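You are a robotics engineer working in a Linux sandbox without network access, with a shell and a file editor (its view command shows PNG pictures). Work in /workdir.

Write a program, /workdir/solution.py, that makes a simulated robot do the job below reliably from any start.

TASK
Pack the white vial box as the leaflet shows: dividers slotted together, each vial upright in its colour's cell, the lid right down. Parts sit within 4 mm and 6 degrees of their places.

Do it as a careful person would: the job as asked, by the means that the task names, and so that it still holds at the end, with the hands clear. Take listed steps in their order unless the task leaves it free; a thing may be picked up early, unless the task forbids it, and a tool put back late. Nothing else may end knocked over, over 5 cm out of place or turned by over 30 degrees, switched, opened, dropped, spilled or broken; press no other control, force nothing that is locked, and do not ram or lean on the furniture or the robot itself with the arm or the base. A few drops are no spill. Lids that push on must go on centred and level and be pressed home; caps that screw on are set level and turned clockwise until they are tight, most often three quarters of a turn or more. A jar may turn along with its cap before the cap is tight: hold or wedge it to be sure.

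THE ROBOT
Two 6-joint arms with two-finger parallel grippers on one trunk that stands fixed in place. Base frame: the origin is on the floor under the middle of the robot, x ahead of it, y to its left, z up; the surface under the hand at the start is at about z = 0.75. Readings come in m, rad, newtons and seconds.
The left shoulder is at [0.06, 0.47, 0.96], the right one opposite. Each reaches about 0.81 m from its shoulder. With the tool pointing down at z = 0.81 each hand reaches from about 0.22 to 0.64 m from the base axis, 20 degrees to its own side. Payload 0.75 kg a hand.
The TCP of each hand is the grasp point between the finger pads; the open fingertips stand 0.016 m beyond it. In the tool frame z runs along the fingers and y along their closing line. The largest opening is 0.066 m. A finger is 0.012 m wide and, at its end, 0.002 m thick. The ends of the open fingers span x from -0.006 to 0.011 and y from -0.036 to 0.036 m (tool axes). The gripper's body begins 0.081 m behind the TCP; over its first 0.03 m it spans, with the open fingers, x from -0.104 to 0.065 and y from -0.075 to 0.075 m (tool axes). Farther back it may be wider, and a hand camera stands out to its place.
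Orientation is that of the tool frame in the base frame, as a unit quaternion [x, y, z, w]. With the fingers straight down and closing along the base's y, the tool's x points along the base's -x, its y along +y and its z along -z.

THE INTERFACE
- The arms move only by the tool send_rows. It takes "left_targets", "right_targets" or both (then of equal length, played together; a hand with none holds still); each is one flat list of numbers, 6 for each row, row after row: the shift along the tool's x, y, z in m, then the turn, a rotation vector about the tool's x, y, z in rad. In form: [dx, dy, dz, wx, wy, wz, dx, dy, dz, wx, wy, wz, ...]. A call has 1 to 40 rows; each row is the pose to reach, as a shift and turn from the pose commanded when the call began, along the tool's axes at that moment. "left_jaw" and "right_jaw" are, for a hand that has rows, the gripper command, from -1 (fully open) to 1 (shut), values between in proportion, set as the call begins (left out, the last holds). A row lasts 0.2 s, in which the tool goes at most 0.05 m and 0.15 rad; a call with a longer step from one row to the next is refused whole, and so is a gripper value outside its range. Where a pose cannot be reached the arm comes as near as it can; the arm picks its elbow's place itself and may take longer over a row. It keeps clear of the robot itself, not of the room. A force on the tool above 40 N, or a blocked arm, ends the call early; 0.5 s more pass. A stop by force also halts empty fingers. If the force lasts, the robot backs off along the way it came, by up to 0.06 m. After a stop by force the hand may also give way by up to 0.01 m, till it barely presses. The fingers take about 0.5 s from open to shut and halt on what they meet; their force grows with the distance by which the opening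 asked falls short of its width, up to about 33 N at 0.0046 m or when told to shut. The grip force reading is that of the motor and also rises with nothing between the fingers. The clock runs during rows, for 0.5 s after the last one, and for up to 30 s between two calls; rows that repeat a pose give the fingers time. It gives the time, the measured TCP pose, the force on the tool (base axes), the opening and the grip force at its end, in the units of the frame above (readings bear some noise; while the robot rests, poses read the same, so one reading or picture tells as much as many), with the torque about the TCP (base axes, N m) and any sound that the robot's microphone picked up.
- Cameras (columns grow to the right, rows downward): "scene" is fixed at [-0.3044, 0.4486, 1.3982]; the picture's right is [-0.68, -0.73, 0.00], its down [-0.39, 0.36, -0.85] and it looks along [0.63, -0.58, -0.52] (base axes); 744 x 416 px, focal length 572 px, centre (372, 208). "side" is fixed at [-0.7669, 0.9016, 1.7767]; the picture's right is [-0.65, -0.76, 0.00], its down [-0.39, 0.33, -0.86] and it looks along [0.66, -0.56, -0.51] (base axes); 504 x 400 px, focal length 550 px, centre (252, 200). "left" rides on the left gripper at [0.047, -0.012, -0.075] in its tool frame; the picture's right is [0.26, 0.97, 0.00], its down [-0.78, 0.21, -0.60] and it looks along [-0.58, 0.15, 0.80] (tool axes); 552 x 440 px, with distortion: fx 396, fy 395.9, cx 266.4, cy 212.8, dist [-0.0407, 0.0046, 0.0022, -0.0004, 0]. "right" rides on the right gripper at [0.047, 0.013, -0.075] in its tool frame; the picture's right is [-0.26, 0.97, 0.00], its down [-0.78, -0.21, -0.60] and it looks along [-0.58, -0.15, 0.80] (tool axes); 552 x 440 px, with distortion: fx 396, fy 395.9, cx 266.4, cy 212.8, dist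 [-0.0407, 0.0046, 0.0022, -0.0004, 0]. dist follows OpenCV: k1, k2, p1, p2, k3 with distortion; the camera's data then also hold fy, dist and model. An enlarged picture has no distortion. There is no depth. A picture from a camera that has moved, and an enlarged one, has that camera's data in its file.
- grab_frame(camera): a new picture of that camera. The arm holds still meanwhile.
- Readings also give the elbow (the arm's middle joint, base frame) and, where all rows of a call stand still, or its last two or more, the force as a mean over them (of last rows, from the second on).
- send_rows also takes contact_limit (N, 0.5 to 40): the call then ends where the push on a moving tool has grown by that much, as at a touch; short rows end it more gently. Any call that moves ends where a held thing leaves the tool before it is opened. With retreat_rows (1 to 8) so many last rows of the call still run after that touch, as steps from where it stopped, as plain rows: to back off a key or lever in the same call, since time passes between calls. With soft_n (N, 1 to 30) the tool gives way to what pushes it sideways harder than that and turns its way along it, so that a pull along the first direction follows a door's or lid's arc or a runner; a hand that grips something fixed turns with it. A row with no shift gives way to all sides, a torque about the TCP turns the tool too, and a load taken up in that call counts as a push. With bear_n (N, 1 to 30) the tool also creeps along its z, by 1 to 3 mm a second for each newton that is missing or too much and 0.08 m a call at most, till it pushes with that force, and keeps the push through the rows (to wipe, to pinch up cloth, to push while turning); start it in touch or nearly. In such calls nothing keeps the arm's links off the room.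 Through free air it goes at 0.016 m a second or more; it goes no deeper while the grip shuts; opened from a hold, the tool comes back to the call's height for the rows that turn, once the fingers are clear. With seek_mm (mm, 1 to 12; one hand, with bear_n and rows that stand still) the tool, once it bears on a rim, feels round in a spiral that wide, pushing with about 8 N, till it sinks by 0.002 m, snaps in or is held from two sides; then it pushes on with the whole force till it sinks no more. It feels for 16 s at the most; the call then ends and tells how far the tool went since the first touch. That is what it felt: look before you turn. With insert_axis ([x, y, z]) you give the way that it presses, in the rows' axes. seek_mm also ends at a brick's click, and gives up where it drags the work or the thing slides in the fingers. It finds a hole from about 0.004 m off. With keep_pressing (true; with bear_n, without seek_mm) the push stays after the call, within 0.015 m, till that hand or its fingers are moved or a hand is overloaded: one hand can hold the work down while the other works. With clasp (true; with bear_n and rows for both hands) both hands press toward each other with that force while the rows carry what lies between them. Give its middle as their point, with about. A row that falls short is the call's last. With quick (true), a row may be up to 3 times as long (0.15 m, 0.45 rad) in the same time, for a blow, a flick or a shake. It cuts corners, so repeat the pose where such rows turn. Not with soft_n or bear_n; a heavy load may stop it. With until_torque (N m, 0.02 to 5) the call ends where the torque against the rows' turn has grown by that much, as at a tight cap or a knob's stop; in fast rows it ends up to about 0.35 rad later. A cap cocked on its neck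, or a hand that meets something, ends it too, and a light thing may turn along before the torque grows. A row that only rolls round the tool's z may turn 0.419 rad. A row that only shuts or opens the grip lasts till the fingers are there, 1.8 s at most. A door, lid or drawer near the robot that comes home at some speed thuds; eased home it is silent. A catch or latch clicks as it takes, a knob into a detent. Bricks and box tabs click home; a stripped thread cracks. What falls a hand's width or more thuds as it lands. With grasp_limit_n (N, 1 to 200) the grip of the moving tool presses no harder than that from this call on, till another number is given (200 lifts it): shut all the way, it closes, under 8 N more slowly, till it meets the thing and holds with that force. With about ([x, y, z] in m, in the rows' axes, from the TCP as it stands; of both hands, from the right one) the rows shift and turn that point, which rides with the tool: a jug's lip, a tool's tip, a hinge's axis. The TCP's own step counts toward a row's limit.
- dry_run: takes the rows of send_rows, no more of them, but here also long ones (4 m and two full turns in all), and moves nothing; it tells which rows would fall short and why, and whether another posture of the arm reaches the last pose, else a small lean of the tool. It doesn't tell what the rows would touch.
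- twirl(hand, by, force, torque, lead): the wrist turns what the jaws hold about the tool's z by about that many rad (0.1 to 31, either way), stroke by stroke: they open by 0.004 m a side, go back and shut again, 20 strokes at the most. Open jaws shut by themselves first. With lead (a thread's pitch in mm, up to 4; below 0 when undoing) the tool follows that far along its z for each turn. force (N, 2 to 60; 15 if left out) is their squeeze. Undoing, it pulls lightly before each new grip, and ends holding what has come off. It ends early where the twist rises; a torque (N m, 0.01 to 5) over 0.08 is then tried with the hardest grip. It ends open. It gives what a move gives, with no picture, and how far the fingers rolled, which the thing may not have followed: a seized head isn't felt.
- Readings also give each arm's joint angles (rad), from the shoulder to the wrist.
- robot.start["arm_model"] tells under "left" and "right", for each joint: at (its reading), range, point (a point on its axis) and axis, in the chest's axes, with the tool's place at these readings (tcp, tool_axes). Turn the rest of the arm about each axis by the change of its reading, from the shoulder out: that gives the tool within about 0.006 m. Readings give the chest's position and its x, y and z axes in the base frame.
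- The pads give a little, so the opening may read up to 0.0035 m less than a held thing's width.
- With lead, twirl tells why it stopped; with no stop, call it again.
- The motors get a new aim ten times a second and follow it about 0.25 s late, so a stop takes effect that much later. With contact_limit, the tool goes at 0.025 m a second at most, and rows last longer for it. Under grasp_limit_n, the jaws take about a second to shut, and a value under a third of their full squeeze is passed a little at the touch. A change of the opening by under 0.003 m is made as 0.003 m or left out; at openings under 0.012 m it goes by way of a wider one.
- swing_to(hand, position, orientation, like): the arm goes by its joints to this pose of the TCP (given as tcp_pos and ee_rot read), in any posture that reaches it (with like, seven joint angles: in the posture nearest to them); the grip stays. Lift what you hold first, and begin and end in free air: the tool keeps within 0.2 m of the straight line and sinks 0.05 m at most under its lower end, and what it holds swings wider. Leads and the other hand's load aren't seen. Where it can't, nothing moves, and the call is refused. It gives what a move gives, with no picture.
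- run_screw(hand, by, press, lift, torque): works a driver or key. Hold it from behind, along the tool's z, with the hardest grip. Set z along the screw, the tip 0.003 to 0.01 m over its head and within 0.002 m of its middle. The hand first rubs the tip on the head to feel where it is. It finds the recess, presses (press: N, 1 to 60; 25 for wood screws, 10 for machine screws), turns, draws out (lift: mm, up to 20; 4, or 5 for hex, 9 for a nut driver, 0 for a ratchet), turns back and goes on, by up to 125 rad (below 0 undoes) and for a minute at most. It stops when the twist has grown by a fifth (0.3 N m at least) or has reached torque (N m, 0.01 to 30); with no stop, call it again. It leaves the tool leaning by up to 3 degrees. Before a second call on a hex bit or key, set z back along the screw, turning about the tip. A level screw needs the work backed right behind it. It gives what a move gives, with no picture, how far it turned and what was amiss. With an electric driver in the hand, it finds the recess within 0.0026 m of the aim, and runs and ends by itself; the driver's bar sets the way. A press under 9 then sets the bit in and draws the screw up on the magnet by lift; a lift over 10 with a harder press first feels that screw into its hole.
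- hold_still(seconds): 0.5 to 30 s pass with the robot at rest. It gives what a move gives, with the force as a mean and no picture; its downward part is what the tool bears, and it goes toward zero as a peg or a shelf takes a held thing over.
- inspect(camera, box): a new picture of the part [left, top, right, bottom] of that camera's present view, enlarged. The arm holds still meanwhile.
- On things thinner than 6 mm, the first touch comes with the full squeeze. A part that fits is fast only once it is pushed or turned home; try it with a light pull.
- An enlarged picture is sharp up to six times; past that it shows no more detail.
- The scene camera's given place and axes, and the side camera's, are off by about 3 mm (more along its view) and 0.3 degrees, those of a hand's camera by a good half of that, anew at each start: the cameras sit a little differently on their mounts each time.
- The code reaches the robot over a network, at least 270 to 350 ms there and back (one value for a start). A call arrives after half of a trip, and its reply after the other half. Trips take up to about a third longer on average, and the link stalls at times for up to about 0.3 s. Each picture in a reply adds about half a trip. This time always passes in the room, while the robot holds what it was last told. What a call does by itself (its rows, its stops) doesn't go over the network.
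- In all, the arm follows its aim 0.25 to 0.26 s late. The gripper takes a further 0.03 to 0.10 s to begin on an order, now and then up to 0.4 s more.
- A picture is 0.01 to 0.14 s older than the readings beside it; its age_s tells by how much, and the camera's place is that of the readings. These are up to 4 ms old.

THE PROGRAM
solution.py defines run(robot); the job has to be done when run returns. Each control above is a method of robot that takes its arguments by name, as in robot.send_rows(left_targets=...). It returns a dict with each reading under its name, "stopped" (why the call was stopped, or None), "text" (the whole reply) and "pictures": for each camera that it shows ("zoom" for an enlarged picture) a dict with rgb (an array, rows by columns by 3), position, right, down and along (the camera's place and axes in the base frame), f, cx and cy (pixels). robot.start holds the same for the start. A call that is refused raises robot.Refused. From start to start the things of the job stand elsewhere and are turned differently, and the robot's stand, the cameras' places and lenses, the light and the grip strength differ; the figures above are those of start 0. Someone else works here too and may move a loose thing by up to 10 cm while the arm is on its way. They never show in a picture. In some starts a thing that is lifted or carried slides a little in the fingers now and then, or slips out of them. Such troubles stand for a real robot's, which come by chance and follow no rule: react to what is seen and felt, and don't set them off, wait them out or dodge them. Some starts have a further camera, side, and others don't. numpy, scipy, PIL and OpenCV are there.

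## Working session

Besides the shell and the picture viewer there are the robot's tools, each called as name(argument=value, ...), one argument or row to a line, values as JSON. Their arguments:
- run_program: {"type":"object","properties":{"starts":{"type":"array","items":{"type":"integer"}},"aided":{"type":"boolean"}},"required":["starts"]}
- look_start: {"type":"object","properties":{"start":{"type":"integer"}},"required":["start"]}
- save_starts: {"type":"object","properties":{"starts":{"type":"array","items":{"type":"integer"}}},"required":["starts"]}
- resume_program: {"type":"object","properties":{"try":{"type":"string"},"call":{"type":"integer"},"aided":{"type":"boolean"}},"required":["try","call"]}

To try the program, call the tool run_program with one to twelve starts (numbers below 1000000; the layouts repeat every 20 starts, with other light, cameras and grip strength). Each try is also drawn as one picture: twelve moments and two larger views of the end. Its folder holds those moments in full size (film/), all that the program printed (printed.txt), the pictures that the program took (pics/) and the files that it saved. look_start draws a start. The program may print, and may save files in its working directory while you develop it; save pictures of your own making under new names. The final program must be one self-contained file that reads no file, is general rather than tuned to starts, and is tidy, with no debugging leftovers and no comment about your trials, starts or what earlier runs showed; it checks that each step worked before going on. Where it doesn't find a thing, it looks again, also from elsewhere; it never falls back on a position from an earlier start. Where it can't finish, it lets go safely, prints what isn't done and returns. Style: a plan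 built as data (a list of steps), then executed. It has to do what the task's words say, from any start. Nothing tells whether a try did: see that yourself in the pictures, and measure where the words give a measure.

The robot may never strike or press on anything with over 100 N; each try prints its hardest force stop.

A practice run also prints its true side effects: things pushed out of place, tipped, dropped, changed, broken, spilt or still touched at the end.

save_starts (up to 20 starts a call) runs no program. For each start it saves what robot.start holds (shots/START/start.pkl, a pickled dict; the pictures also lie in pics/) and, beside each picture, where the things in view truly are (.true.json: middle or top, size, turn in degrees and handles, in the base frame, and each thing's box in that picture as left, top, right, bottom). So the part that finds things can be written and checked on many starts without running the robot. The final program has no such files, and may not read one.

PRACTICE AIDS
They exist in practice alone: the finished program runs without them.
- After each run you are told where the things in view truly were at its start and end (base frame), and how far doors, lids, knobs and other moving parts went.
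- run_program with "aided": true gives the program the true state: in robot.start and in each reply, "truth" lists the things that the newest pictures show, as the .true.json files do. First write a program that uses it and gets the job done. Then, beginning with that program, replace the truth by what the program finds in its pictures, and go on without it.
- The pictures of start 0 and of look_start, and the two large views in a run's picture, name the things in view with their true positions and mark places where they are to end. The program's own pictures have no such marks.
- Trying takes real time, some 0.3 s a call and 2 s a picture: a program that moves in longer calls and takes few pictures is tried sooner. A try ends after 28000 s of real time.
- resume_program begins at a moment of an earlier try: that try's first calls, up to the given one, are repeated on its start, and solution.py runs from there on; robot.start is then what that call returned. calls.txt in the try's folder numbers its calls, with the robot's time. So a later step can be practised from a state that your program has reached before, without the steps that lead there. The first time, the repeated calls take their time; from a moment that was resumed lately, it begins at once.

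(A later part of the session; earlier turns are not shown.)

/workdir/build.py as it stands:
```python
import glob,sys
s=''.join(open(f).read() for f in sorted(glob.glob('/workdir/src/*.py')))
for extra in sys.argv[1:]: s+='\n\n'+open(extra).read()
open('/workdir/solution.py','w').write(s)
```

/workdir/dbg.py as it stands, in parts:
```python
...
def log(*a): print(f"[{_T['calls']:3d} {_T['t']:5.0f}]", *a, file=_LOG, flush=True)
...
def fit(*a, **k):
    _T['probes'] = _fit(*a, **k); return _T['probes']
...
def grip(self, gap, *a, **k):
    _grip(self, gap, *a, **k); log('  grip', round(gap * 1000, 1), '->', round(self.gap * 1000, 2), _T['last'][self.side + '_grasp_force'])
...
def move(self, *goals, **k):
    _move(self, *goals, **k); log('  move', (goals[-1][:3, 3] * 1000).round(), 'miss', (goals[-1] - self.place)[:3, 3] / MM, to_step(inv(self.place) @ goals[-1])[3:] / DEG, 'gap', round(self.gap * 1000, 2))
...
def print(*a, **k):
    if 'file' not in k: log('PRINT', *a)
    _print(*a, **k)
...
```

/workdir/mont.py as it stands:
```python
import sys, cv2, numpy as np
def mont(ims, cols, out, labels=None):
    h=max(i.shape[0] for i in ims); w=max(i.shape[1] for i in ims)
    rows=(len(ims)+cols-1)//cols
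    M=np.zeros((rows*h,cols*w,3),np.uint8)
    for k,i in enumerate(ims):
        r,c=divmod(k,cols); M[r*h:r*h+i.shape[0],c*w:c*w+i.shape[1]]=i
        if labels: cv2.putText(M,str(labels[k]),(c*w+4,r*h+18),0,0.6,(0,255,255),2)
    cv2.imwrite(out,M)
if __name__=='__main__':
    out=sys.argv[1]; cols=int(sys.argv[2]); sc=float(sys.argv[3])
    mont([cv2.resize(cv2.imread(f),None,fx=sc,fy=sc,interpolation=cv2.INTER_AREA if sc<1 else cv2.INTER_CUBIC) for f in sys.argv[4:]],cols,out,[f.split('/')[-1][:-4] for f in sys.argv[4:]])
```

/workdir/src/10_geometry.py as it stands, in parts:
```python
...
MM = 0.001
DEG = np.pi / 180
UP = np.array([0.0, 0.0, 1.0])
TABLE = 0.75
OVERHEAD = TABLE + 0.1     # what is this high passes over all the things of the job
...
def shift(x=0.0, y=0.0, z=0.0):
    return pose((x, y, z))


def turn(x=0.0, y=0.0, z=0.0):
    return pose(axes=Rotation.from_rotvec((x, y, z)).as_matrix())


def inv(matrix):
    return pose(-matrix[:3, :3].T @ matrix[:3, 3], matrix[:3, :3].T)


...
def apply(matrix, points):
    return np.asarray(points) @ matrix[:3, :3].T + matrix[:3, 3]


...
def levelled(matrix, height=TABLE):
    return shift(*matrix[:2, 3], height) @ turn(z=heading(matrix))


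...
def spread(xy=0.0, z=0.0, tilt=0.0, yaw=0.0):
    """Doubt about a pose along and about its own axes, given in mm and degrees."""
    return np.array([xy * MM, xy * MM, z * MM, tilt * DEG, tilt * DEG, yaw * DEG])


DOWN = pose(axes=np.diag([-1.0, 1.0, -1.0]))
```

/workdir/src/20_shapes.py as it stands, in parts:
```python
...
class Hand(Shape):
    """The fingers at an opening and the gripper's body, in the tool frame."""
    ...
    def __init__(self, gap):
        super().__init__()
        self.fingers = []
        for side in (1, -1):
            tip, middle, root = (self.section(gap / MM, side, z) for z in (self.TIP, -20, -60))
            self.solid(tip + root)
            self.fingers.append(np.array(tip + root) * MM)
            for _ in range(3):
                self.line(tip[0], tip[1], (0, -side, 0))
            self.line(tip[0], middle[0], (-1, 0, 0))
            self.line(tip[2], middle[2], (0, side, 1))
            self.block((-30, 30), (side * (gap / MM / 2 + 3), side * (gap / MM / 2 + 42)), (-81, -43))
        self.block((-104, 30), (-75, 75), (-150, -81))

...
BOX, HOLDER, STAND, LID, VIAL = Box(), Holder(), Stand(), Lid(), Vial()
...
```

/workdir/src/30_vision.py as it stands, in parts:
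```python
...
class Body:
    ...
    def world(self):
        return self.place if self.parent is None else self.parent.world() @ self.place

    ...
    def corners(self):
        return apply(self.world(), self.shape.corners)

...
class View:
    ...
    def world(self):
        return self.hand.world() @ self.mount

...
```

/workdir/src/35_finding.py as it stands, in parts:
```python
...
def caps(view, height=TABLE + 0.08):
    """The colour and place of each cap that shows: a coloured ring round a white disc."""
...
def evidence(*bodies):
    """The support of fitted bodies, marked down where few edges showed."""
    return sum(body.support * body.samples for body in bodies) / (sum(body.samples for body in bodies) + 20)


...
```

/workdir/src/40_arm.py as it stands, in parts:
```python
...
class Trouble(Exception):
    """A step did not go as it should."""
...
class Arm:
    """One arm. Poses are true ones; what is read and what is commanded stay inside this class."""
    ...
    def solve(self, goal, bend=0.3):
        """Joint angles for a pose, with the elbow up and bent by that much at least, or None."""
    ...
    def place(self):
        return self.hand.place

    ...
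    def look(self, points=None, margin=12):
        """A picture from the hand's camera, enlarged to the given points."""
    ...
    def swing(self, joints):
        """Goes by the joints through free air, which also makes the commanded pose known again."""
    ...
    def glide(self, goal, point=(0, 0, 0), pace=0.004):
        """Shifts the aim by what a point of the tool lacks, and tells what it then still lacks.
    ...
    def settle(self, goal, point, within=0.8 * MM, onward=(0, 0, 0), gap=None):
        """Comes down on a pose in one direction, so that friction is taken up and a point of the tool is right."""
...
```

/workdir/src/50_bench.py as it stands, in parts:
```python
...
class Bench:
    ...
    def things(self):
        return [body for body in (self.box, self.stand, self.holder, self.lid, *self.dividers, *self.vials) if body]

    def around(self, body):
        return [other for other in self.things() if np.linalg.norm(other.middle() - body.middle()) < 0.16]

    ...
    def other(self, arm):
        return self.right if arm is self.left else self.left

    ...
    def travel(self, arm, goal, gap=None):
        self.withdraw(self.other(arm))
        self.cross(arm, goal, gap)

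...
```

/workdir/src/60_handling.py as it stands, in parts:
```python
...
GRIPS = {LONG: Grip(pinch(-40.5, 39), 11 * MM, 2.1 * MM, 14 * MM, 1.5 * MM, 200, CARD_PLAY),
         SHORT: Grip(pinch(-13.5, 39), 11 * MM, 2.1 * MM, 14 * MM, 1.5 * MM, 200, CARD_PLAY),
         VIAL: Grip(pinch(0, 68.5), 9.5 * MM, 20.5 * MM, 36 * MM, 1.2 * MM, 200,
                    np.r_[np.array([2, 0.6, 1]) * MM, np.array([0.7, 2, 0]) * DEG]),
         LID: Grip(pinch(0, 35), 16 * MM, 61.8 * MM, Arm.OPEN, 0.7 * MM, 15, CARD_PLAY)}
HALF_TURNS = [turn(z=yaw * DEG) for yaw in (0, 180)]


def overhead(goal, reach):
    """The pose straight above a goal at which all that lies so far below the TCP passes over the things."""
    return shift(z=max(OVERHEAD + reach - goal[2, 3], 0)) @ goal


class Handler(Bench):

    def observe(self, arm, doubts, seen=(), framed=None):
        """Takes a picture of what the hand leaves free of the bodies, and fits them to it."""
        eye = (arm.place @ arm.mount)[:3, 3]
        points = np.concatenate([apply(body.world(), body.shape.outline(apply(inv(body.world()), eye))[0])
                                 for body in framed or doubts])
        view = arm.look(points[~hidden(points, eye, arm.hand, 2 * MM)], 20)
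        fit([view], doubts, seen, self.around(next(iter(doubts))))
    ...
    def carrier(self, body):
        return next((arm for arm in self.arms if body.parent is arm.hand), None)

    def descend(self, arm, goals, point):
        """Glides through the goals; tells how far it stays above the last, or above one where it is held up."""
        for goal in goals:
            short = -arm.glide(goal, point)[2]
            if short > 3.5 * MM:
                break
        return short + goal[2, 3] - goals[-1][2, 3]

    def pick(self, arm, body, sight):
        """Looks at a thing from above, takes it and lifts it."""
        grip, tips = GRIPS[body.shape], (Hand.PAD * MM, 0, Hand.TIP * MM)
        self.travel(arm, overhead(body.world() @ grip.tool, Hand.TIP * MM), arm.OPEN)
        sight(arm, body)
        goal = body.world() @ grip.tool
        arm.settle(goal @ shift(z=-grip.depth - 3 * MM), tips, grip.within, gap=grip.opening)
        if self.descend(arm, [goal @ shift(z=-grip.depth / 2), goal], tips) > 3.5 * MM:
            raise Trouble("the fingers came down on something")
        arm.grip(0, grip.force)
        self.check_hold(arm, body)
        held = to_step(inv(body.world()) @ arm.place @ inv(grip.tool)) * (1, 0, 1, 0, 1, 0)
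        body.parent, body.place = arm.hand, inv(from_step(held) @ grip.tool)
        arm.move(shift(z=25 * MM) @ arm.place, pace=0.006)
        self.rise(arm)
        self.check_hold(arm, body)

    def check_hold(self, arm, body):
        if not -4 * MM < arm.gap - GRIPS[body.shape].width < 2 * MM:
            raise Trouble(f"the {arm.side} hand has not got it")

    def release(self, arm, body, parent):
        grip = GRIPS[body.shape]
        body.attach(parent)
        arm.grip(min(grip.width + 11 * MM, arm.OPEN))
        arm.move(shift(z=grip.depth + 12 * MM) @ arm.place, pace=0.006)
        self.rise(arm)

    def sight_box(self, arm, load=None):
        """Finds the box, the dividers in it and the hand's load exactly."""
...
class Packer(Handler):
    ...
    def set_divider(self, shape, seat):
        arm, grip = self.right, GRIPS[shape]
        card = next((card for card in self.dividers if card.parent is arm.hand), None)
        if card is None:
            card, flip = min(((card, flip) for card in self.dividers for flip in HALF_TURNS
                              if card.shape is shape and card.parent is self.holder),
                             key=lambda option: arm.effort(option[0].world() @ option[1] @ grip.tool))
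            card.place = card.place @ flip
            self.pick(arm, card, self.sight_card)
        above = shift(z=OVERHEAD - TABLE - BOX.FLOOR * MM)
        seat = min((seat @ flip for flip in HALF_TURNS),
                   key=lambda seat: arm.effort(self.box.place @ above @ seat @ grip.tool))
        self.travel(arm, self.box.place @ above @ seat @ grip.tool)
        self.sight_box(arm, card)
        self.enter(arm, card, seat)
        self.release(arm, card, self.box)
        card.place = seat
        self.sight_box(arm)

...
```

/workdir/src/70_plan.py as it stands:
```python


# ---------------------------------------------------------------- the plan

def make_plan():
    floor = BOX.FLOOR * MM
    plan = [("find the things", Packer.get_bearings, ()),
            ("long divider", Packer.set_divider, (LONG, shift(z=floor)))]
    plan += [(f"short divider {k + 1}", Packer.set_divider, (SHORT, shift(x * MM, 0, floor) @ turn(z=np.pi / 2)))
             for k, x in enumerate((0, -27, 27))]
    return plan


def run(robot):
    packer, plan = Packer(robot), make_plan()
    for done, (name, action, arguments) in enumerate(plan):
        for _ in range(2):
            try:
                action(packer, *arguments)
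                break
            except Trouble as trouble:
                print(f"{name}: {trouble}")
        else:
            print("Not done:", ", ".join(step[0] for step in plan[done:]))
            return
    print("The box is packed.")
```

```bash
cd /workdir && awk '/==== long/,0' runs/018_start0/log.txt | grep -v ' move ' | cut -c10-150 | sed -n 1,150p | awk '/o0[2-9]|o1|====|PRINT|glide|box|HELD/' | tail -75; python3 mont.py v/a.png 4 0.65 runs/018_start0/o0[2356].jpg runs/018_start0/o1[1-3].jpg  runs/018_start1/o1[1-3].jpg runs/018_start4/o1[1-2].jpg
```

```text
8]   glide z 51.7 miss [ 0.5 -0.2 -0.9] rot [-0.   0.1 -0.1] F [ 2.  -0.2  1.7]
0]   glide z 44.4 miss [-0.1 -0.6  0.9] rot [-0.   0.1 -0.1] F [ 1.4 -0.9  2.8]
7] o02 right
7]      box  [-0.3  0.   0.1  0.3 -0.3  0. ] sup 0.73 n 203 sd [0.1 0.1 0.2 0.1 0.1 0.1]
7]      long HELD [ 1.8  0.1 -0.   0.2 -0.4 -0.2] sup 0.72 n 31 sd [0.5 0.2 0.9 0.2 0.6 0.3]
1]   glide z 64.4 miss [ 0.  -0.7 -0.1] rot [ 0.3 -0.1 -0.1] F [-0.1  0.7  2.4]
2]   glide z 59.5 miss [ 0.9  0.2 -0.2] rot [ 0.3 -0.1 -0.1] F [-0.2  1.2  2.3]
4]   glide z 47.4 miss [-0.2 -1.  -1. ] rot [ 0.3 -0.1 -0.2] F [0.1 1.7 2.8]
8]   glide z 23.2 miss [-0.7 -0.8 -0. ] rot [-0.2  0.1 -0.2] F [0.4 0.4 1.4]
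0]   glide z 13.7 miss [-0.8 -0.6 -0.5] rot [-0.1  0.  -0.2] F [1.2 1.9 2.7]
1]   glide z 5.2 miss [-0.2  0.  -1. ] rot [ 0.   0.1 -0.1] F [1.7 0.5 1.8]
6] o03 right
6]      box  [-1.2  1.5  0.4  0.3 -0.3 -0.2] sup 0.74 n 183 sd [0.1 0.1 0.2 0.1 0.1 0.1]
6] ==== short divider 1
0] o04 right
3]   glide z 62.8 miss [-0.4 -0.3 -0.2] rot [-0.2 -0.1  0. ] F [2.1 0.8 3.1]
5]   glide z 57.3 miss [-0.5 -0.   0.3] rot [-0.2 -0.1 -0. ] F [ 2.  -0.2  3. ]
6]   glide z 49.0 miss [-0.   0.1  0.1] rot [-0.1 -0.1  0.1] F [2.2 0.4 2.5]
8]   glide z 43.7 miss [ 0.2 -0.5 -0. ] rot [-0.1 -0.1 -0. ] F [1.2 0.4 2.7]
7] o05 right
7]      box  [ 0.6 -0.1  0.5  0.1  0.  -0. ] sup 0.86 n 277 sd [0.1 0.1 0.2 0.1 0.2 0.1]
7]      short HELD [ 1.1  0.1  0.   0.2 -0.2 -0.1] sup 0.82 n 28 sd [0.6 0.2 0.9 0.3 0.9 0.4]
1]   glide z 65.0 miss [-0.4  0.1 -0.5] rot [-0.   0.4 -0.1] F [ 1.6 -0.3  2.1]
3]   glide z 59.9 miss [ 0.4  0.1 -0.4] rot [-0.   0.4 -0.1] F [1.9 0.7 1.5]
4]   glide z 46.4 miss [-1.4 -0.2 -0. ] rot [-0.   0.4 -0.1] F [2.3 0.4 2.5]
1]   glide z 23.6 miss [-0.3  0.9 -0. ] rot [ 0.4  0.2 -0. ] F [1.4 1.  2.3]
2]   glide z 13.8 miss [-0.7  0.3 -0.2] rot [ 0.4  0.2 -0. ] F [0.9 1.8 1.8]
4]   glide z 3.9 miss [-1.1  0.1  0.7] rot [ 0.3  0.2 -0. ] F [1.1 1.3 3.5]
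8] o06 right
8]      box  [0.5 0.6 0.6 0.1 0.  0. ] sup 0.82 n 269 sd [0.1 0.1 0.2 0.1 0.2 0.1]
8] ==== short divider 2
2] o07 right
6]   glide z 63.2 miss [-0.7  0.4  0.3] rot [ 0.2 -0.3 -0.1] F [ 1.7 -0.8  3.2]
7]   glide z 58.4 miss [ 0.1 -0.3  0.1] rot [ 0.2 -0.3 -0.1] F [0.9 0.2 3.1]
9]   glide z 50.4 miss [ 0.1 -0.2 -0.4] rot [ 0.1 -0.3 -0.1] F [ 1.4 -0.4  2. ]
0]   glide z 44.4 miss [-0.   0.1  0.1] rot [ 0.1 -0.3  0. ] F [1.1 0.9 2.8]
8] o08 right
8]      box  [ 0.   0.3  0.4  0.1 -0.  -0. ] sup 0.80 n 350 sd [0.1 0.1 0.2 0.1 0.1 0.1]
8]      short HELD [-0.5  0.1 -0.2  0.2 -0.1 -0. ] sup 0.82 n 30 sd [0.5 0.2 0.9 0.3 0.8 0.4]
3]   glide z 63.8 miss [-1.1  0.7  0.6] rot [-0.1  0.4  0. ] F [1.2 1.  2.4]
4]   glide z 59.6 miss [ 0.1 -0.3 -0.3] rot [-0.1  0.4  0. ] F [1.6 0.8 1.9]
6]   glide z 46.2 miss [-0.5  0.   0.1] rot [-0.1  0.5 -0.1] F [1.1 1.4 1.9]
2]   glide z 23.8 miss [ 0.  -0.7 -0.3] rot [0.3 0.4 0. ] F [0.4 2.1 3.1]
4]   glide z 13.5 miss [-0. -0.  0.] rot [ 0.2  0.3 -0. ] F [-0.1  1.7  1.3]
5]   glide z 3.5 miss [0.3 0.7 1. ] rot [ 0.2  0.3 -0. ] F [0.9 0.2 2.2]
0] o09 right
0]      box  [ 0.1  0.5  0.1  0.1 -0.1  1. ] sup 0.77 n 309 sd [0.1 0.1 0.2 0.1 0.2 0.1]
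0] ==== short divider 3
5] o10 right
9]   glide z 63.0 miss [ 0.4 -0.4 -0.2] rot [-0.1 -0.1  0. ] F [ 1.3 -0.2  3.2]
0]   glide z 57.8 miss [-0.3 -0.1 -0. ] rot [-0.1 -0.1  0. ] F [ 2.1 -1.6  2.6]
2]   glide z 49.2 miss [-0.1  0.   0.1] rot [-0.1 -0.   0. ] F [ 2.1 -0.1  1.2]
3]   glide z 44.4 miss [-0.1 -0.2 -0.6] rot [-0.1 -0.  -0. ] F [ 1.4 -1.5  3.3]
3] o11 right
3]      box  [-0.3  0.1  0.7  0.1 -0.1  0. ] sup 0.89 n 210 sd [0.1 0.1 0.2 0.1 0.2 0.1]
3]      short HELD [ 1.5  0.1  0.1  0.3 -0.  -0.1] sup 0.91 n 27 sd [0.5 0.2 0.9 0.3 0.8 0.4]
7]   glide z 65.1 miss [-0.   0.2 -0.3] rot [-0.   0.1  0.1] F [0.3 1.3 3.2]
8]   glide z 59.9 miss [-0.4 -0.5 -0.2] rot [-0.   0.2  0.1] F [1.9 0.6 2.3]
0]   glide z 47.2 miss [-0.4  0.7 -0.5] rot [-0.1  0.2  0.1] F [1.2 0.1 2.7]
6]   glide z 26.3 miss [-1.3 -1.1 -2.4] rot [ 0.1  0.1 -0.1] F [-0.4  0.3  4.1]
8]   glide z 25.6 miss [ -2.3  -2.1 -11.7] rot [ 0.3  0.9 -0.1] F [-3.6 -2.1 21.9]
8] PRINT short divider 3: the divider sticks 21 mm above its place
8] ==== short divider 3
1] o12 right
1]      box  [ 2.9  2.   0.7  0.1 -0.1 -0.6] sup 0.88 n 218 sd [0.1 0.1 0.2 0.1 0.2 0.1]
1]      short HELD [ 0.2  0.   0.   0.1 -0.1  0. ] sup 0.90 n 27 sd [0.5 0.2 0.9 0.2 0.8 0.4]
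5]   glide z 64.5 miss [0.2 0.4 0.2] rot [-0.   0.2 -0.1] F [0.7 0.4 2.1]
7]   glide z 59.7 miss [-0.5  0.5 -0. ] rot [-0.1  0.2 -0.1] F [1.1 0.5 2.7]
8]   glide z 47.7 miss [-0.3 -0.6 -1. ] rot [-0.   0.4 -0.1] F [2.2 0.8 2.5]
5]   glide z 24.3 miss [-1.2 -0.3 -0.4] rot [-0.1  0.2  0.2] F [1.1 0.9 3.1]
6]   glide z 13.5 miss [-0.1  1.2  0.4] rot [-0.1  0.2  0.2] F [1.3 0.6 2.5]
8]   glide z 3.6 miss [-0.   1.6  1.2] rot [-0.3 -0.   0.1] F [-1.  -0.6  1.9]
2] o13 right
2]      box  [ 1.7  0.1  0.6  0.1 -0.  -1.2] sup 0.84 n 226 sd [0.1 0.1 0.2 0.1 0.2 0.1]
2] PRINT The box is packed.
```

View /workdir/v/a.png

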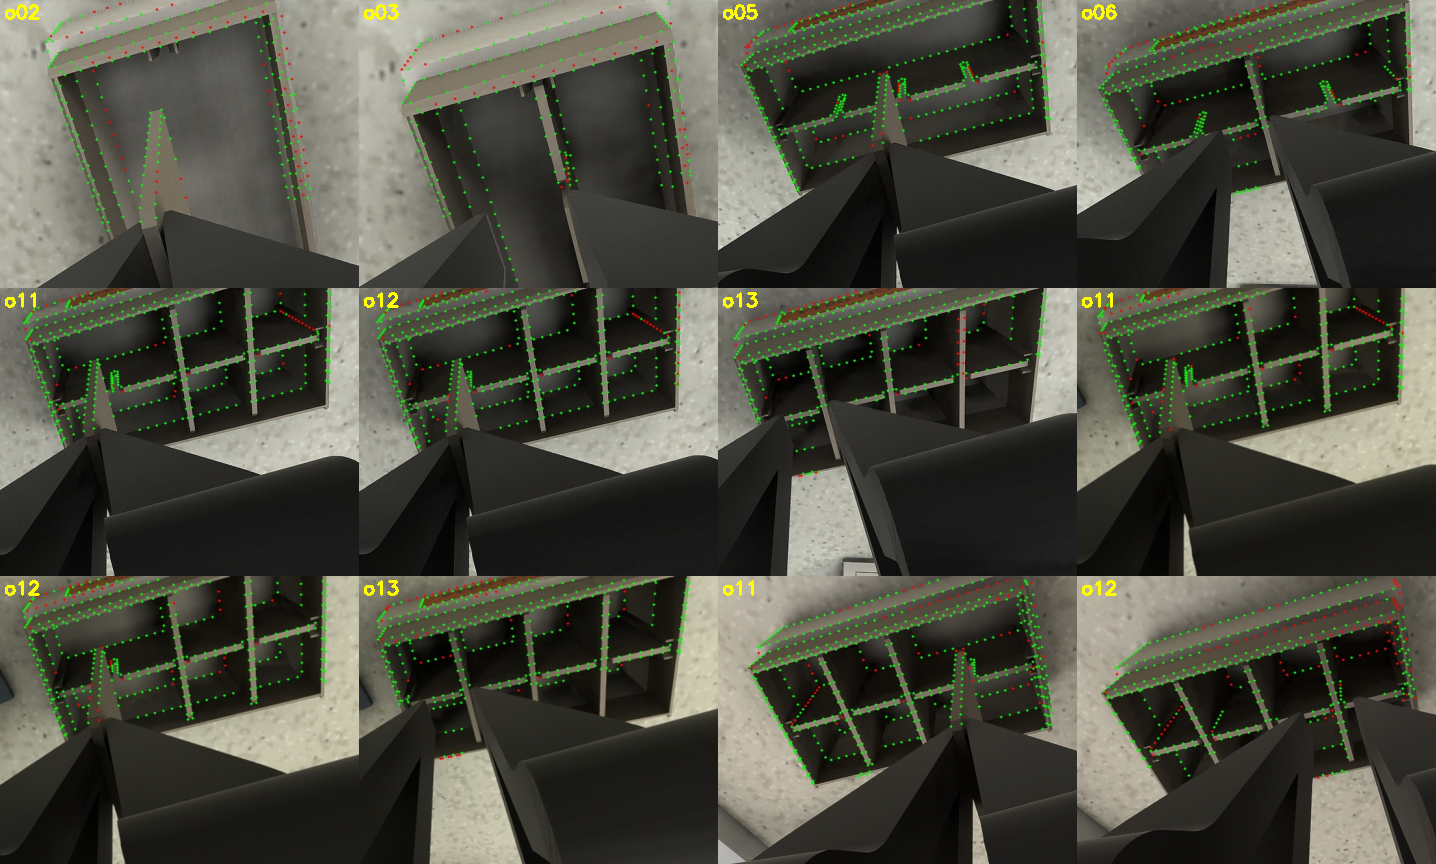

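```bash
cd /workdir
python3 - <<'E'
p='src/60_handling.py'; s=open(p).read()
s=s.replace('''HALF_TURNS = [turn(z=yaw * DEG) for yaw in (0, 180)]
''','''HALF_TURNS, DIAGONALS, ANY_TURNS = ([turn(z=yaw * DEG) for yaw in yaws]
                                    for yaws in ((0, 180), range(45, 360, 90), range(0, 360, 20)))
''')
a=s.index("def overhead("); b=s.index("class Handler")
s=s[:a]+'''def overhead(place):
    """The pose straight above a thing's place at which it passes over the others."""
    return shift(z=OVERHEAD - place[2, 3]) @ place


def easiest(arm, shape, place, turns):
    """The least effort with which an arm holds a thing at its place and above it, and how it is turned for that."""
    tool = GRIPS[shape].tool
    return min(((arm.effort(overhead(place @ way) @ tool, place @ way @ tool), way) for way in turns),
               key=lambda option: option[0])


'''+s[b:]
s=s.replace('''        self.travel(arm, overhead(body.world() @ grip.tool, Hand.TIP * MM), arm.OPEN)
''','''        goal = body.world() @ grip.tool
        self.travel(arm, shift(z=OVERHEAD - apply(goal, tips)[2]) @ goal, arm.OPEN)
''')
s=s.replace('''    def check_hold(''','''    def bring(self, arm, body, seat, turns):
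        """Carries a thing above its seat in the box, and tells that seat turned the easiest way."""
        effort, way = easiest(arm, body.shape, self.box.place @ seat, turns)
        if effort == np.inf:
            raise Trouble("the box is out of reach")
        self.travel(arm, overhead(self.box.place @ seat @ way) @ GRIPS[body.shape].tool)
        self.check_hold(arm, body)
        return seat @ way

    def check_hold(''')
a=s.index("        above = shift(z=OVERHEAD"); b=s.index("        self.sight_box(arm, card)")
s=s[:a]+"        seat = self.bring(arm, card, seat, HALF_TURNS)\n"+s[b:]
s+='''
    def sight_vial(self, arm, vial):
        view = arm.look(vial.corners(), 45)
        top = apply(vial.world(), UP * VIAL.HEIGHT * MM)
        found = [point for colour, point in caps(view, top[2])
                 if colour == vial.colour and np.linalg.norm(point - top) < 15 * MM]
        if not found:
            raise Trouble(f"the {vial.colour} vial is not where it was")
        vial.place = shift(*found[0] - top) @ vial.place
        fit([view], {vial: spread(1.5, 1, 0.7)}, hiding=self.around(vial))

    def free_spot(self):
        """A place on the bare table that both arms reach."""
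        def room(point):
            return min(np.linalg.norm(np.maximum(np.abs(apply(inv(body.world()), point)[:2]) - body.shape.span[1, :2], 0))
                       for body in self.things() if not self.carrier(body))
        spots = [shift(x, y, TABLE) for x in np.arange(0.23, 0.42, 0.015) for y in np.arange(-0.06, 0.061, 0.015)]
        for spot in sorted(spots, key=lambda spot: abs(spot[1, 3]) * 0.3 - min(room(spot[:3, 3]), 0.06)):
            if room(spot[:3, 3]) > 25 * MM and all(easiest(arm, VIAL, spot, DIAGONALS)[0] < np.inf for arm in self.arms):
                return spot
        raise Trouble("there is no free place that both arms reach")

    def pick_vial(self, arm, vial):
        vial.place = vial.place @ easiest(arm, VIAL, vial.place, ANY_TURNS)[1]
        self.pick(arm, vial, self.sight_vial)

    def stand_vial(self, arm, vial):
        """Stands the held vial where the other arm can take it."""
        spot = self.free_spot()
        spot = spot @ easiest(arm, VIAL, spot, ANY_TURNS)[1]
        self.travel(arm, overhead(spot) @ GRIPS[VIAL].tool)
        self.check_hold(arm, vial)
        self.observe(arm, {vial: GRIPS[VIAL].play})
        goal = spot @ inv(vial.place)
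        arm.move(shift(z=30 * MM) @ goal, shift(z=10 * MM) @ goal, pace=0.012)
        if self.descend(arm, [shift(z=3 * MM) @ goal, shift(z=-1 * MM) @ goal], vial.place[:3, 3]) > 5 * MM:
            raise Trouble("the vial came down on something")
        self.release(arm, vial, None)
        vial.place = levelled(vial.place)

    def pack_vial(self, colour, seat):
        reaching = [arm for arm in self.arms if easiest(arm, VIAL, self.box.place @ seat, DIAGONALS)[0] < np.inf]
        vial = next((vial for vial in self.vials if self.carrier(vial)), None)
        if vial is None:
            options = [(easiest(arm, VIAL, vial.place, DIAGONALS)[0] + 10 * (arm not in reaching), arm, vial)
                       for arm in self.arms for vial in self.vials if vial.colour == colour and vial.parent is None]
            if not options:
                raise Trouble(f"there is no {colour} vial")
            _, arm, vial = min(options, key=lambda option: option[0])
            self.pick_vial(arm, vial)
        arm = self.carrier(vial)
        if arm not in reaching:
            self.stand_vial(arm, vial)
            arm = self.other(arm)
            self.pick_vial(arm, vial)
        seat = self.bring(arm, vial, seat, DIAGONALS)
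        self.sight_box(arm, vial)
        goal, foot = self.box.place @ seat @ inv(vial.place), vial.place[:3, 3]
        arm.settle(shift(z=80 * MM) @ goal, foot)
        stages = [shift(z=height * MM) @ goal for height in (68, 57, 44, 30, 15, 2)]
        short = self.descend(arm, stages, foot)
        if short > 3.5 * MM:
            raise Trouble(f"the vial sticks {short / MM:.0f} mm above its place")
        self.release(arm, vial, self.box)
        vial.place = seat
        self.sight_box(arm)

    def sight_lid(self, arm, lid):
        self.observe(arm, {lid: spread(3, 2, 2, 2)})
        if evidence(lid) < 0.3:
            raise Trouble("the lid is not where it was")

    def close_box(self):
        arm, lid, seat = self.right, self.lid, shift(z=BOX.SHOULDER * MM)
        if not self.carrier(lid):
            lid.place = lid.place @ easiest(arm, LID, lid.place, HALF_TURNS)[1]
            self.pick(arm, lid, self.sight_lid)
        seat = self.bring(arm, lid, seat, HALF_TURNS)
        above = arm.place
        for side in (0.06, -0.08):
            if arm.solve(above @ shift(y=side, z=-0.02)) is not None:
                arm.move(above @ shift(y=side, z=-0.02))
                self.sight_box(arm, lid)
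        goal, foot = self.box.place @ seat @ inv(lid.place), lid.place[:3, 3]
        arm.move(shift(z=75 * MM) @ goal)
        arm.settle(shift(z=50 * MM) @ goal, foot)
        stages = [shift(z=height * MM) @ goal for height in (38, 26, 14, 4, -4)]
        short = self.descend(arm, stages, foot)
        print("lid short", short)
        self.release(arm, lid, self.box)
        self.observe(arm, {lid: spread(1, 3, 2, 1), self.box: spread(2.5, 1, 0.3, 2)})
'''
open(p,'w').write(s)
p='src/70_plan.py'; s=open(p).read()
s=s.replace('''    return plan
''','''    plan += [(f"{colour} vial {k + 1}", Packer.pack_vial, (colour, shift((27 * column - 40.5) * MM, y * MM, floor)))
             for column, colour in enumerate(HUES) for k, y in enumerate((13.5, -13.5))]
    return plan + [("lid", Packer.close_box, ())]
''').replace("range(2)","range(3)")
open(p,'w').write(s)
E
python3 build.py dbg.py
```

```text
(no output)
```

run_program(
  starts=[0,3,5],
)

```text
start 0: the program ran to its end; ended at 857 s after 514 calls; force stops 0; side effects: keep lid is still touched; picture: runs/019_start0/film.png
truly, at the start (base frame, m): white vial box middle [0.365, -0.104, 0.778], turned -65.0 degrees; long card divider middle [0.303, -0.325, 0.78], turned -87.0 degrees; short card divider middle [0.236, -0.282, 0.78], turned -87.0 degrees; short card divider middle [0.239, -0.348, 0.78], turned -87.0 degrees; short card divider middle [0.242, -0.414, 0.78], turned -87.0 degrees; white box lid middle [0.405, -0.317, 0.78], turned -83.0 degrees; red sealed vial middle [0.372, 0.165, 0.793], turned -90.0 degrees; red sealed vial middle [0.308, 0.115, 0.793], turned -90.0 degrees; yellow sealed vial middle [0.308, 0.215, 0.793], turned -90.0 degrees; yellow sealed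 vial middle [0.372, 0.065, 0.793], turned -90.0 degrees; green sealed vial middle [0.216, -0.127, 0.789], turned -88.0 degrees; green sealed vial middle [0.372, 0.215, 0.793], turned -90.0 degrees; blue sealed vial middle [0.372, 0.115, 0.793], turned -90.0 degrees; blue sealed vial middle [0.308, 0.165, 0.793], turned -90.0 degrees; vial stand middle [0.34, 0.14, 0.761], turned -90.0 degrees; headspace cap middle [0.555, -0.31, 0.821], turned -90.0 degrees
truly, at the end (base frame, m): white vial box middle [0.365, -0.11, 0.778], turned -65.0 degrees; long card divider middle [0.365, -0.11, 0.778], turned -65.0 degrees; short card divider middle [0.354, -0.086, 0.778], turned -156.0 degrees; short card divider middle [0.365, -0.11, 0.778], turned 24.0 degrees; short card divider middle [0.376, -0.135, 0.778], turned 25.0 degrees; white box lid middle [0.312, -0.137, 0.894], turned -65.0 degrees; red sealed vial middle [0.336, -0.078, 0.792], turned -121.0 degrees; red sealed vial middle [0.361, -0.068, 0.792], turned -100.0 degrees; yellow sealed vial middle [0.348, -0.103, 0.792], turned -120.0 degrees; yellow sealed vial middle [0.373, -0.092, 0.792], turned -121.0 degrees; green sealed vial middle [0.383, -0.116, 0.792], turned -98.0 degrees; green sealed vial middle [0.359, -0.127, 0.792], turned -121.0 degrees; blue sealed vial middle [0.395, -0.141, 0.792], turned -120.0 degrees; blue sealed vial middle [0.368, -0.152, 0.792], turned -141.0 degrees; divider holder middle [0.313, -0.345, 0.759], turned -88.0 degrees; vial cap middle [0.554, -0.15, 0.782], turned -90.0 degrees
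short divider 3: the divider sticks 23 mm above its place
lid: the box is not where it was
lid: the box is not where it was
lid: the box is not where it was
Not done: lid

start 3: the program ran to its end; ended at 316 s after 189 calls; force stops 0; side effects: keep red1 is still touched; keep red1 does not stay where it was left; picture: runs/019_start3/film.png
truly, at the start (base frame, m): white vial box middle [0.366, -0.039, 0.778], turned -94.0 degrees; long card divider middle [0.315, -0.268, 0.78], turned -96.0 degrees; short card divider middle [0.254, -0.216, 0.78], turned -96.0 degrees; short card divider middle [0.248, -0.281, 0.78], turned -96.0 degrees; short card divider middle [0.242, -0.347, 0.78], turned -96.0 degrees; white box lid middle [0.49, -0.211, 0.775], turned 91.0 degrees; red sealed vial middle [0.372, 0.215, 0.793], turned -90.0 degrees; red sealed vial middle [0.308, 0.165, 0.793], turned -90.0 degrees; yellow sealed vial middle [0.308, 0.265, 0.793], turned -90.0 degrees; yellow sealed vial middle [0.28, 0.029, 0.789], turned -179.0 degrees; green sealed vial middle [0.236, 0.064, 0.789], turned -6.0 degrees; green sealed vial middle [0.324, 0.372, 0.789], turned 143.0 degrees; blue sealed vial middle [0.372, 0.165, 0.793], turned -90.0 degrees; blue sealed vial middle [0.308, 0.215, 0.793], turned -90.0 degrees; vial stand middle [0.34, 0.19, 0.761], turned -90.0 degrees; vial box leaflet middle [0.58, 0.23, 0.883], turned -94.0 degrees
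truly, at the end (base frame, m): white vial box middle [0.367, -0.04, 0.778], turned -93.0 degrees; long card divider middle [0.367, -0.041, 0.778], turned -93.0 degrees; short card divider middle [0.367, -0.041, 0.778], turned -3.0 degrees; short card divider middle [0.366, -0.068, 0.778], turned -2.0 degrees; short card divider middle [0.369, -0.014, 0.778], turned -2.0 degrees; white box lid middle [0.49, -0.211, 0.775], turned 91.0 degrees; red sealed vial middle [0.372, 0.215, 0.793], turned -90.0 degrees; red sealed vial middle [0.384, -0.003, 0.841], turned -107.0 degrees; yellow sealed vial middle [0.308, 0.265, 0.793], turned -90.0 degrees; yellow sealed vial middle [0.28, 0.029, 0.789], turned -179.0 degrees; green sealed vial middle [0.236, 0.064, 0.789], turned -6.0 degrees; green sealed vial middle [0.324, 0.372, 0.789], turned 143.0 degrees; blue sealed vial middle [0.372, 0.165, 0.793], turned -90.0 degrees; blue sealed vial middle [0.308, 0.215, 0.793], turned -90.0 degrees; divider holder middle [0.323, -0.289, 0.759], turned -96.0 degrees; vial cap middle [0.554, -0.1, 0.782], turned -90.0 degrees
red vial 1: the vial sticks 53 mm above its place
red vial 1: the vial sticks 47 mm above its place
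red vial 1: the vial sticks 47 mm above its place
Not done: red vial 1, red vial 2, yellow vial 1, yellow vial 2, green vial 1, green vial 2, blue vial 1, blue vial 2, lid

start 5: the program ran to its end; ended at 658 s after 414 calls; force stops 0; side effects: keep blue0 is still touched; picture: runs/019_start5/film.png
truly, at the start (base frame, m): white vial box middle [0.42, -0.2, 0.778], turned -90.0 degrees; long card divider middle [0.362, -0.41, 0.78], turned -82.0 degrees; short card divider middle [0.291, -0.374, 0.78], turned -82.0 degrees; short card divider middle [0.301, -0.439, 0.78], turned -82.0 degrees; short card divider middle [0.31, -0.505, 0.78], turned -82.0 degrees; white box lid middle [0.493, -0.366, 0.78], turned 169.0 degrees; red sealed vial middle [0.422, 0.065, 0.793], turned -90.0 degrees; red sealed vial middle [0.358, 0.015, 0.793], turned -90.0 degrees; yellow sealed vial middle [0.358, 0.115, 0.793], turned -90.0 degrees; yellow sealed vial middle [0.301, -0.137, 0.789], turned 163.0 degrees; green sealed vial middle [0.358, -0.035, 0.793], turned -90.0 degrees; green sealed vial middle [0.422, 0.115, 0.793], turned -90.0 degrees; blue sealed vial middle [0.422, 0.015, 0.793], turned -90.0 degrees; blue sealed vial middle [0.358, 0.065, 0.793], turned -90.0 degrees; vial stand middle [0.39, 0.04, 0.761], turned -90.0 degrees; headspace cap middle [0.605, -0.41, 0.821], turned -90.0 degrees
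truly, at the end (base frame, m): white vial box middle [0.411, -0.202, 0.778], turned -90.0 degrees; long card divider middle [0.411, -0.202, 0.778], turned -90.0 degrees; short card divider middle [0.411, -0.202, 0.778], turned 180.0 degrees; short card divider middle [0.411, -0.229, 0.778], turned 1.0 degrees; short card divider middle [0.411, -0.174, 0.778], turned 4.0 degrees; white box lid middle [0.492, -0.367, 0.78], turned 169.0 degrees; red sealed vial middle [0.398, -0.161, 0.792], turned -146.0 degrees; red sealed vial middle [0.425, -0.161, 0.792], turned -66.0 degrees; yellow sealed vial middle [0.398, -0.188, 0.792], turned -146.0 degrees; yellow sealed vial middle [0.424, -0.188, 0.792], turned 147.0 degrees; green sealed vial middle [0.425, -0.215, 0.792], turned -106.0 degrees; green sealed vial middle [0.399, -0.214, 0.792], turned -146.0 degrees; blue sealed vial middle [0.419, 0.017, 0.815], turned -90.0 degrees; blue sealed vial middle [0.425, -0.241, 0.792], turned -146.0 degrees; vial stand middle [0.389, 0.041, 0.761], turned -90.0 degrees; vial box leaflet middle [0.639, 0.087, 0.883], turned -80.0 degrees
short divider 3: the divider sticks 21 mm above its place
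blue vial 2: the left arm does not reach [0.4 0.  0.9]
blue vial 2: the left arm does not reach [0.4 0.  0.9]
blue vial 2: the left arm does not reach [0.4 0.  0.9]
Not done: blue vial 2, lid
```

```bash
cd /workdir && awk '/==== red vial 1/,0' runs/019_start3/log.txt | cut -c1-135 | head -52; awk '/==== lid/,0' runs/019_start0/log.txt | cut -c1-135 | head -24; ls runs/019_start3/o*jpg runs/019_start0/o*jpg | tr '\n' ' ' | sed 's/runs.019_start//g'
```

```text
[134   236] ==== red vial 1
[135   240]   move [ 300. -340.  950.] miss [-1.3  0.9 -2.4] [-0.3 -0.5  0.2] gap 13.0
[136   242]   move [303. 163. 866.] miss [0.4 1.  0.9] [ 0.   0.  -0.1] gap 66.0
[138   244]   move [306. 163. 862.] miss [ 0.2  0.6 -0.1] [-0.  -0.1 -0.1] gap 36.0
[139   246]   glide z 89.0 miss [-0.8 -0.6  0.6] rot [ 0.   0.  -0.1] F [0.9 0.2 2.2]
[140   247]   glide z 84.8 miss [-0.2  0.6 -0.1] rot [ 0.   0.  -0.3] F [ 0.6 -0.6  1.3]
[141   248]   glide z 76.4 miss [ 0.8 -0.5  0.5] rot [-0.1 -0.  -0.2] F [ 0.6 -0.2  2.8]
[142   249]   glide z 72.0 miss [0.5 0.4 0.1] rot [ 0.   0.1 -0.2] F [ 0.9 -0.3  2.7]
[143   251]   grip 0 -> 19.2 28.6
[144   252]   move [302. 163. 862.] miss [ 0.5 -1.1 -0.1] [-0.  -0.   0.1] gap 19.2
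[145   254]   move [301. 164. 934.] miss [-0.6 -0.4  0.1] [ 0.1 -0.2  0.1] gap 19.2
[146   257]   move [377.  -4. 934.] miss [ 0.9 -1.6  0.8] [0.1 0.2 0.1] gap 19.2
[147   257] o13 left
[147   257]      box  [ 0.7 -0.2 -0.6 -0.1 -0.2 -0.4] sup 0.75 n 264 sd [0.2 0.1 0.4 0.1 0.2 0.1]
[147   257]      long  [ 0.  0.  0. -0. -0.  0.] sup 0.99 n 7 sd [0.3 0.2 0.4 0.3 0.5 0.2]
[147   257]      short  [ 0.  -0.  -0.   0.1  0.   0.2] sup 0.98 n 7 sd [0.3 0.3 0.4 0.4 0.5 1.2]
[147   257]      short  [0.  0.  0.  0.1 0.  0.1] sup 0.83 n 6 sd [0.3 0.3 0.4 0.4 0.5 1.3]
[147   257]      short  [-0.   0.1  0.   0.1 -0.   0. ] sup 0.82 n 12 sd [0.3 0.2 0.4 0.3 0.5 0.5]
[147   257]      vial HELD [ 1.6 -0.7  0.3 -0.5 -0.1 -0. ] sup 0.68 n 105 sd [0.2 0.2 0.3 0.1 0.1 0. ]
[148   260]   move [379.  -1. 928.] miss [0.4 0.3 2.7] [-0.2 -0.1 -0. ] gap 19.2
[149   261]   glide z 89.8 miss [ 0.1 -1.1 -2.4] rot [-0.2 -0.1  0.1] F [-1.4  1.9  0.5]
[150   262]   glide z 83.8 miss [-0.4  2.  -1.5] rot [ 0.2  0.1 -0.1] F [-0.2 -0.4  1.3]
[151   264]   move [379.  -1. 928.] miss [ 2.7 -0.6  4.1] [-0.6 -0.3  0.1] gap 19.2
[152   265]   glide z 87.4 miss [-0.1 -0.1 -0. ] rot [-0.5 -0.4 -0. ] F [-6.8 11.4 -1.8]
[153   267]   glide z 83.2 miss [-1.6 -0.1 -0.8] rot [-0.5 -0.4  0.1] F [-6.4 10.  -2. ]
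[154   268]   move [379.  -1. 928.] miss [1.8 1.6 5.7] [-0.5 -0.1  0.1] gap 19.2
[155   269]   glide z 89.5 miss [ 1.6 -1.3 -2.2] rot [-0.5 -0.1  0.1] F [-5.2  7.4 -2. ]
[156   271]   glide z 82.7 miss [-0.3 -0.7 -0.4] rot [-0.5 -0.1  0. ] F [-3.6  6.1  0.1]
[157   272]   glide z 72.7 miss [-2.4  2.4 -2.3] rot [ 0.1 -0.1  0.1] F [ 2.  -1.3  2.1]
[158   274]   glide z 44.9 miss [ 2.9 -3.9 14.4] rot [-1.5 -0.4  0. ] F [  9.7 -11.8  -0.3]
[159   275]   glide z 57.4 miss [ -0.    0.7 -11.1] rot [-0.5 -0.1 -0. ] F [-7.7 10.3 -1.2]
[159   275] PRINT red vial 1: the vial sticks 53 mm above its place
[159   275] ==== red vial 1
[160   277]   move [378.  -5. 934.] miss [ 1.1 -0.1 -0.2] [-0.2  0.2  0.1] gap 19.2
[161   278]   move [377.  -5. 934.] miss [0.2 1.2 3.1] [-0.   0.   0.1] gap 19.2
[162   278] o14 left
[162   278]      box  [-1.4  0.2 -0.3 -0.1 -0.2  0.6] sup 0.75 n 260 sd [0.2 0.1 0.4 0.1 0.2 0.1]
[162   278]      long  [0. 0. 0. 0. 0. 0.] sup 0.99 n 10 sd [0.3 0.2 0.4 0.3 0.5 0.2]
[162   278]      short  [ 0.  0.  0.  0.  0. -0.] sup 0.99 n 6 sd [0.3 0.3 0.4 0.4 0.5 1.2]
[162   278]      short  [ 0.   0.   0.   0.1  0.  -0.1] sup 0.95 n 6 sd [0.3 0.3 0.4 0.4 0.5 1.2]
[162   278]      short  [-0.   0.1  0.   0.1 -0.   0. ] sup 0.99 n 13 sd [0.3 0.2 0.4 0.3 0.5 0.5]
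[162   278]      vial HELD [-0.1 -0.2  0.1 -0.1 -0.  -0. ] sup 0.70 n 104 sd [0.1 0.1 0.3 0.1 0.1 0. ]
[163   280]   move [379.   1. 928.] miss [0.2 0.4 4.2] [-0.2 -0.1 -0.3] gap 19.2
[164   281]   glide z 89.8 miss [-0.3  0.  -2.2] rot [ 0.  -0.1 -0.2] F [-0.8  2.4  0.7]
[165   282]   glide z 86.5 miss [-0.8  1.1 -3.9] rot [ 0.3 -0.1 -0.2] F [0.7 0.5 1.6]
[166   284]   move [379.   1. 928.] miss [1.7 0.2 4.7] [-0.4 -0.2 -0.2] gap 19.2
[167   285]   glide z 90.3 miss [ 1.3 -1.  -2.7] rot [-0.5 -0.1 -0.2] F [-7.  10.  -1.8]
[168   287]   glide z 82.9 miss [-0.8  0.1 -0.3] rot [-0.4  0.1 -0.1] F [-3.8  7.3 -0.6]
[169   288]   glide z 69.1 miss [-1.5  1.4  1.5] rot [-0.3  0.1 -0.2] F [ 2.1 -3.4  2.3]
[170   290]   glide z 50.3 miss [ 1.7 -2.9  9.3] rot [-1.4 -0.  -0.1] F [  7.8 -10.    0.2]
[171   291]   glide z 51.7 miss [ 0.9 -1.5 -5.2] rot [-1.  -0.  -0.1] F [-4.1  6.8 -1.5]
[171   291] PRINT red vial 1: the vial sticks 47 mm above its place
[495   829] ==== lid
[496   832]   move [ 402. -313.  866.] miss [ 0.3 -1.9 -1.1] [-0.2  0.3 -0.3] gap 66.1
[497   832] o37 right
[497   832]      lid  [-2.9  1.9  0.1  0.7  0.6 -0.2] sup 0.74 n 141 sd [0.3 0.5 0.3 0.6 0.5 0.1]
[498   835]   move [ 406. -316.  838.] miss [ 0.4 -1.2  0.8] [ 0.  -0.   0.1] gap 66.1
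[499   836]   glide z 65.9 miss [-1.3  0.2 -0.7] rot [-0.1 -0.   0.1] F [1.2 0.5 2.5]
[500   838]   glide z 60.3 miss [ 0.4  0.2 -0.1] rot [-0.1 -0.   0. ] F [2.5 0.8 2.4]
[501   839]   glide z 48.9 miss [ 0.2 -0.4  0.2] rot [-0.1 -0.1  0. ] F [ 1.3 -0.4  2.3]
[502   840]   glide z 41.1 miss [0.6 0.  0. ] rot [ 0.  -0.1  0. ] F [2.1 0.4 3.1]
[503   842]   grip 0 -> 60.5 16.3
[504   844]   move [ 401. -315.  831.] miss [2.  0.  0.9] [ 0.1 -0.2  0. ] gap 60.5
[505   846]   move [ 399. -315.  901.] miss [ 1.  -0.5  1.2] [ 0.2 -0.1  0.1] gap 60.5
[506   848]   move [ 363. -108.  901.] miss [ 3.1 -0.1  1. ] [ 0.4 -0.   0.1] gap 60.5
[507   849]   move [ 306. -133.  920.] miss [ 0.3 -3.2  0.1] [-0.2  0.2  0.1] gap 60.5
[508   849] o38 right
[508   849]      box  [0. 0. 0. 0. 0. 0.] sup 0.00 n 0 sd [2.5 2.5 1.  0.3 0.3 2. ]
[508   849]      long  [0. 0. 0. 0. 0. 0.] sup 0.00 n 0 sd [0.3 0.3 0.4 0.5 0.5 0.2]
[508   849]      short  [0. 0. 0. 0. 0. 0.] sup 0.00 n 0 sd [0.3 0.3 0.4 0.5 0.5 2. ]
[508   849]      short  [0. 0. 0. 0. 0. 0.] sup 0.00 n 0 sd [0.3 0.3 0.4 0.5 0.5 2. ]
[508   849]      short  [0. 0. 0. 0. 0. 0.] sup 0.00 n 0 sd [0.3 0.3 0.4 0.5 0.5 2. ]
[508   849]      lid HELD [-0.2  0.  -0.5  0.1 -0.  -0. ] sup 0.71 n 160 sd [0.2 0.2 0.1 0.2 0.3 0.1]
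[508   849] PRINT lid: the box is not where it was
[508   849] ==== lid
[509   851]   move [ 363. -108.  901.] miss [0.3 1.4 1.8] [ 0.1  0.2 -0.1] gap 60.5
0/o01.jpg 0/o02.jpg 0/o03.jpg 0/o04.jpg 0/o05.jpg 0/o06.jpg 0/o07.jpg 0/o08.jpg 0/o09.jpg 0/o10.jpg 0/o11.jpg 0/o12.jpg 0/o13.jpg 0/o14.jpg 0/o15.jpg 0/o16.jpg 0/o17.jpg 0/o18.jpg 0/o19.jpg 0/o20.jpg 0/o21.jpg 0/o22.jpg 0/o23.jpg 0/o24.jpg 0/o25.jpg 0/o26.jpg 0/o27.jpg 0/o28.jpg 0/o29.jpg 0/o30.jpg 0/o31.jpg 0/o32.jpg 0/o33.jpg 0/o34.jpg 0/o35.jpg 0/o36.jpg 0/o37.jpg 0/o38.jpg 0/o39.jpg 0/o40.jpg 3/o01.jpg 3/o02.jpg 3/o03.jpg 3/o04.jpg 3/o05.jpg 3/o06.jpg 3/o07.jpg 3/o08.jpg 3/o09.jpg 3/o10.jpg 3/o11.jpg 3/o12.jpg 3/o13.jpg 3/o14.jpg 3/o15.jpg 
```

```bash
cd /workdir && cat > x3.py <<'E'
def run(robot):
    np.set_printoptions(precision=1,suppress=True,linewidth=200)
    L,R=(Arm(robot,s) for s in('left','right'))
    out=open('log.txt','w')
    L.swing(L.solve(shift(.3,.34,.95)@DOWN)); R.swing(R.solve(shift(.3,-.34,.95)@DOWN))
    for a,sg in((R,1),(L,-1)):
        for r in(.48,.51,.53,.545,.555,.565):
            g=shift(*(a.shoulder[:2]+r*np.array([.6,.8*sg])),.917)@turn(z=sg*.7)@DOWN
            foot=(0,0,.084); n=[0]; mv=a.move
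            def move(*x,**k): n[0]+=1; mv(*x,**k)
            a.move(shift(z=.017)@g); a.move=move
            try: a.settle(g,foot)
            except Trouble: n[0]=9
            a.move=mv
            ms=[apply(g,foot)-apply(a.place,foot)]+[a.glide(shift(z=-d*MM)@g,foot) for d in(12,23,36,50)]
            ms=np.array(ms)/MM
            print(a.side[0],r,'bend %.2f'%(a.solve(g,0)[2]-a.STRAIGHT),'n',n[0],'xy',np.hypot(ms[:,0],ms[:,1]),'z',ms[:,2],file=out,flush=True)
        a.move(shift(.3,-.34*sg,.95)@DOWN)
E
python3 build.py x3.py
```

```text
(no output)
```

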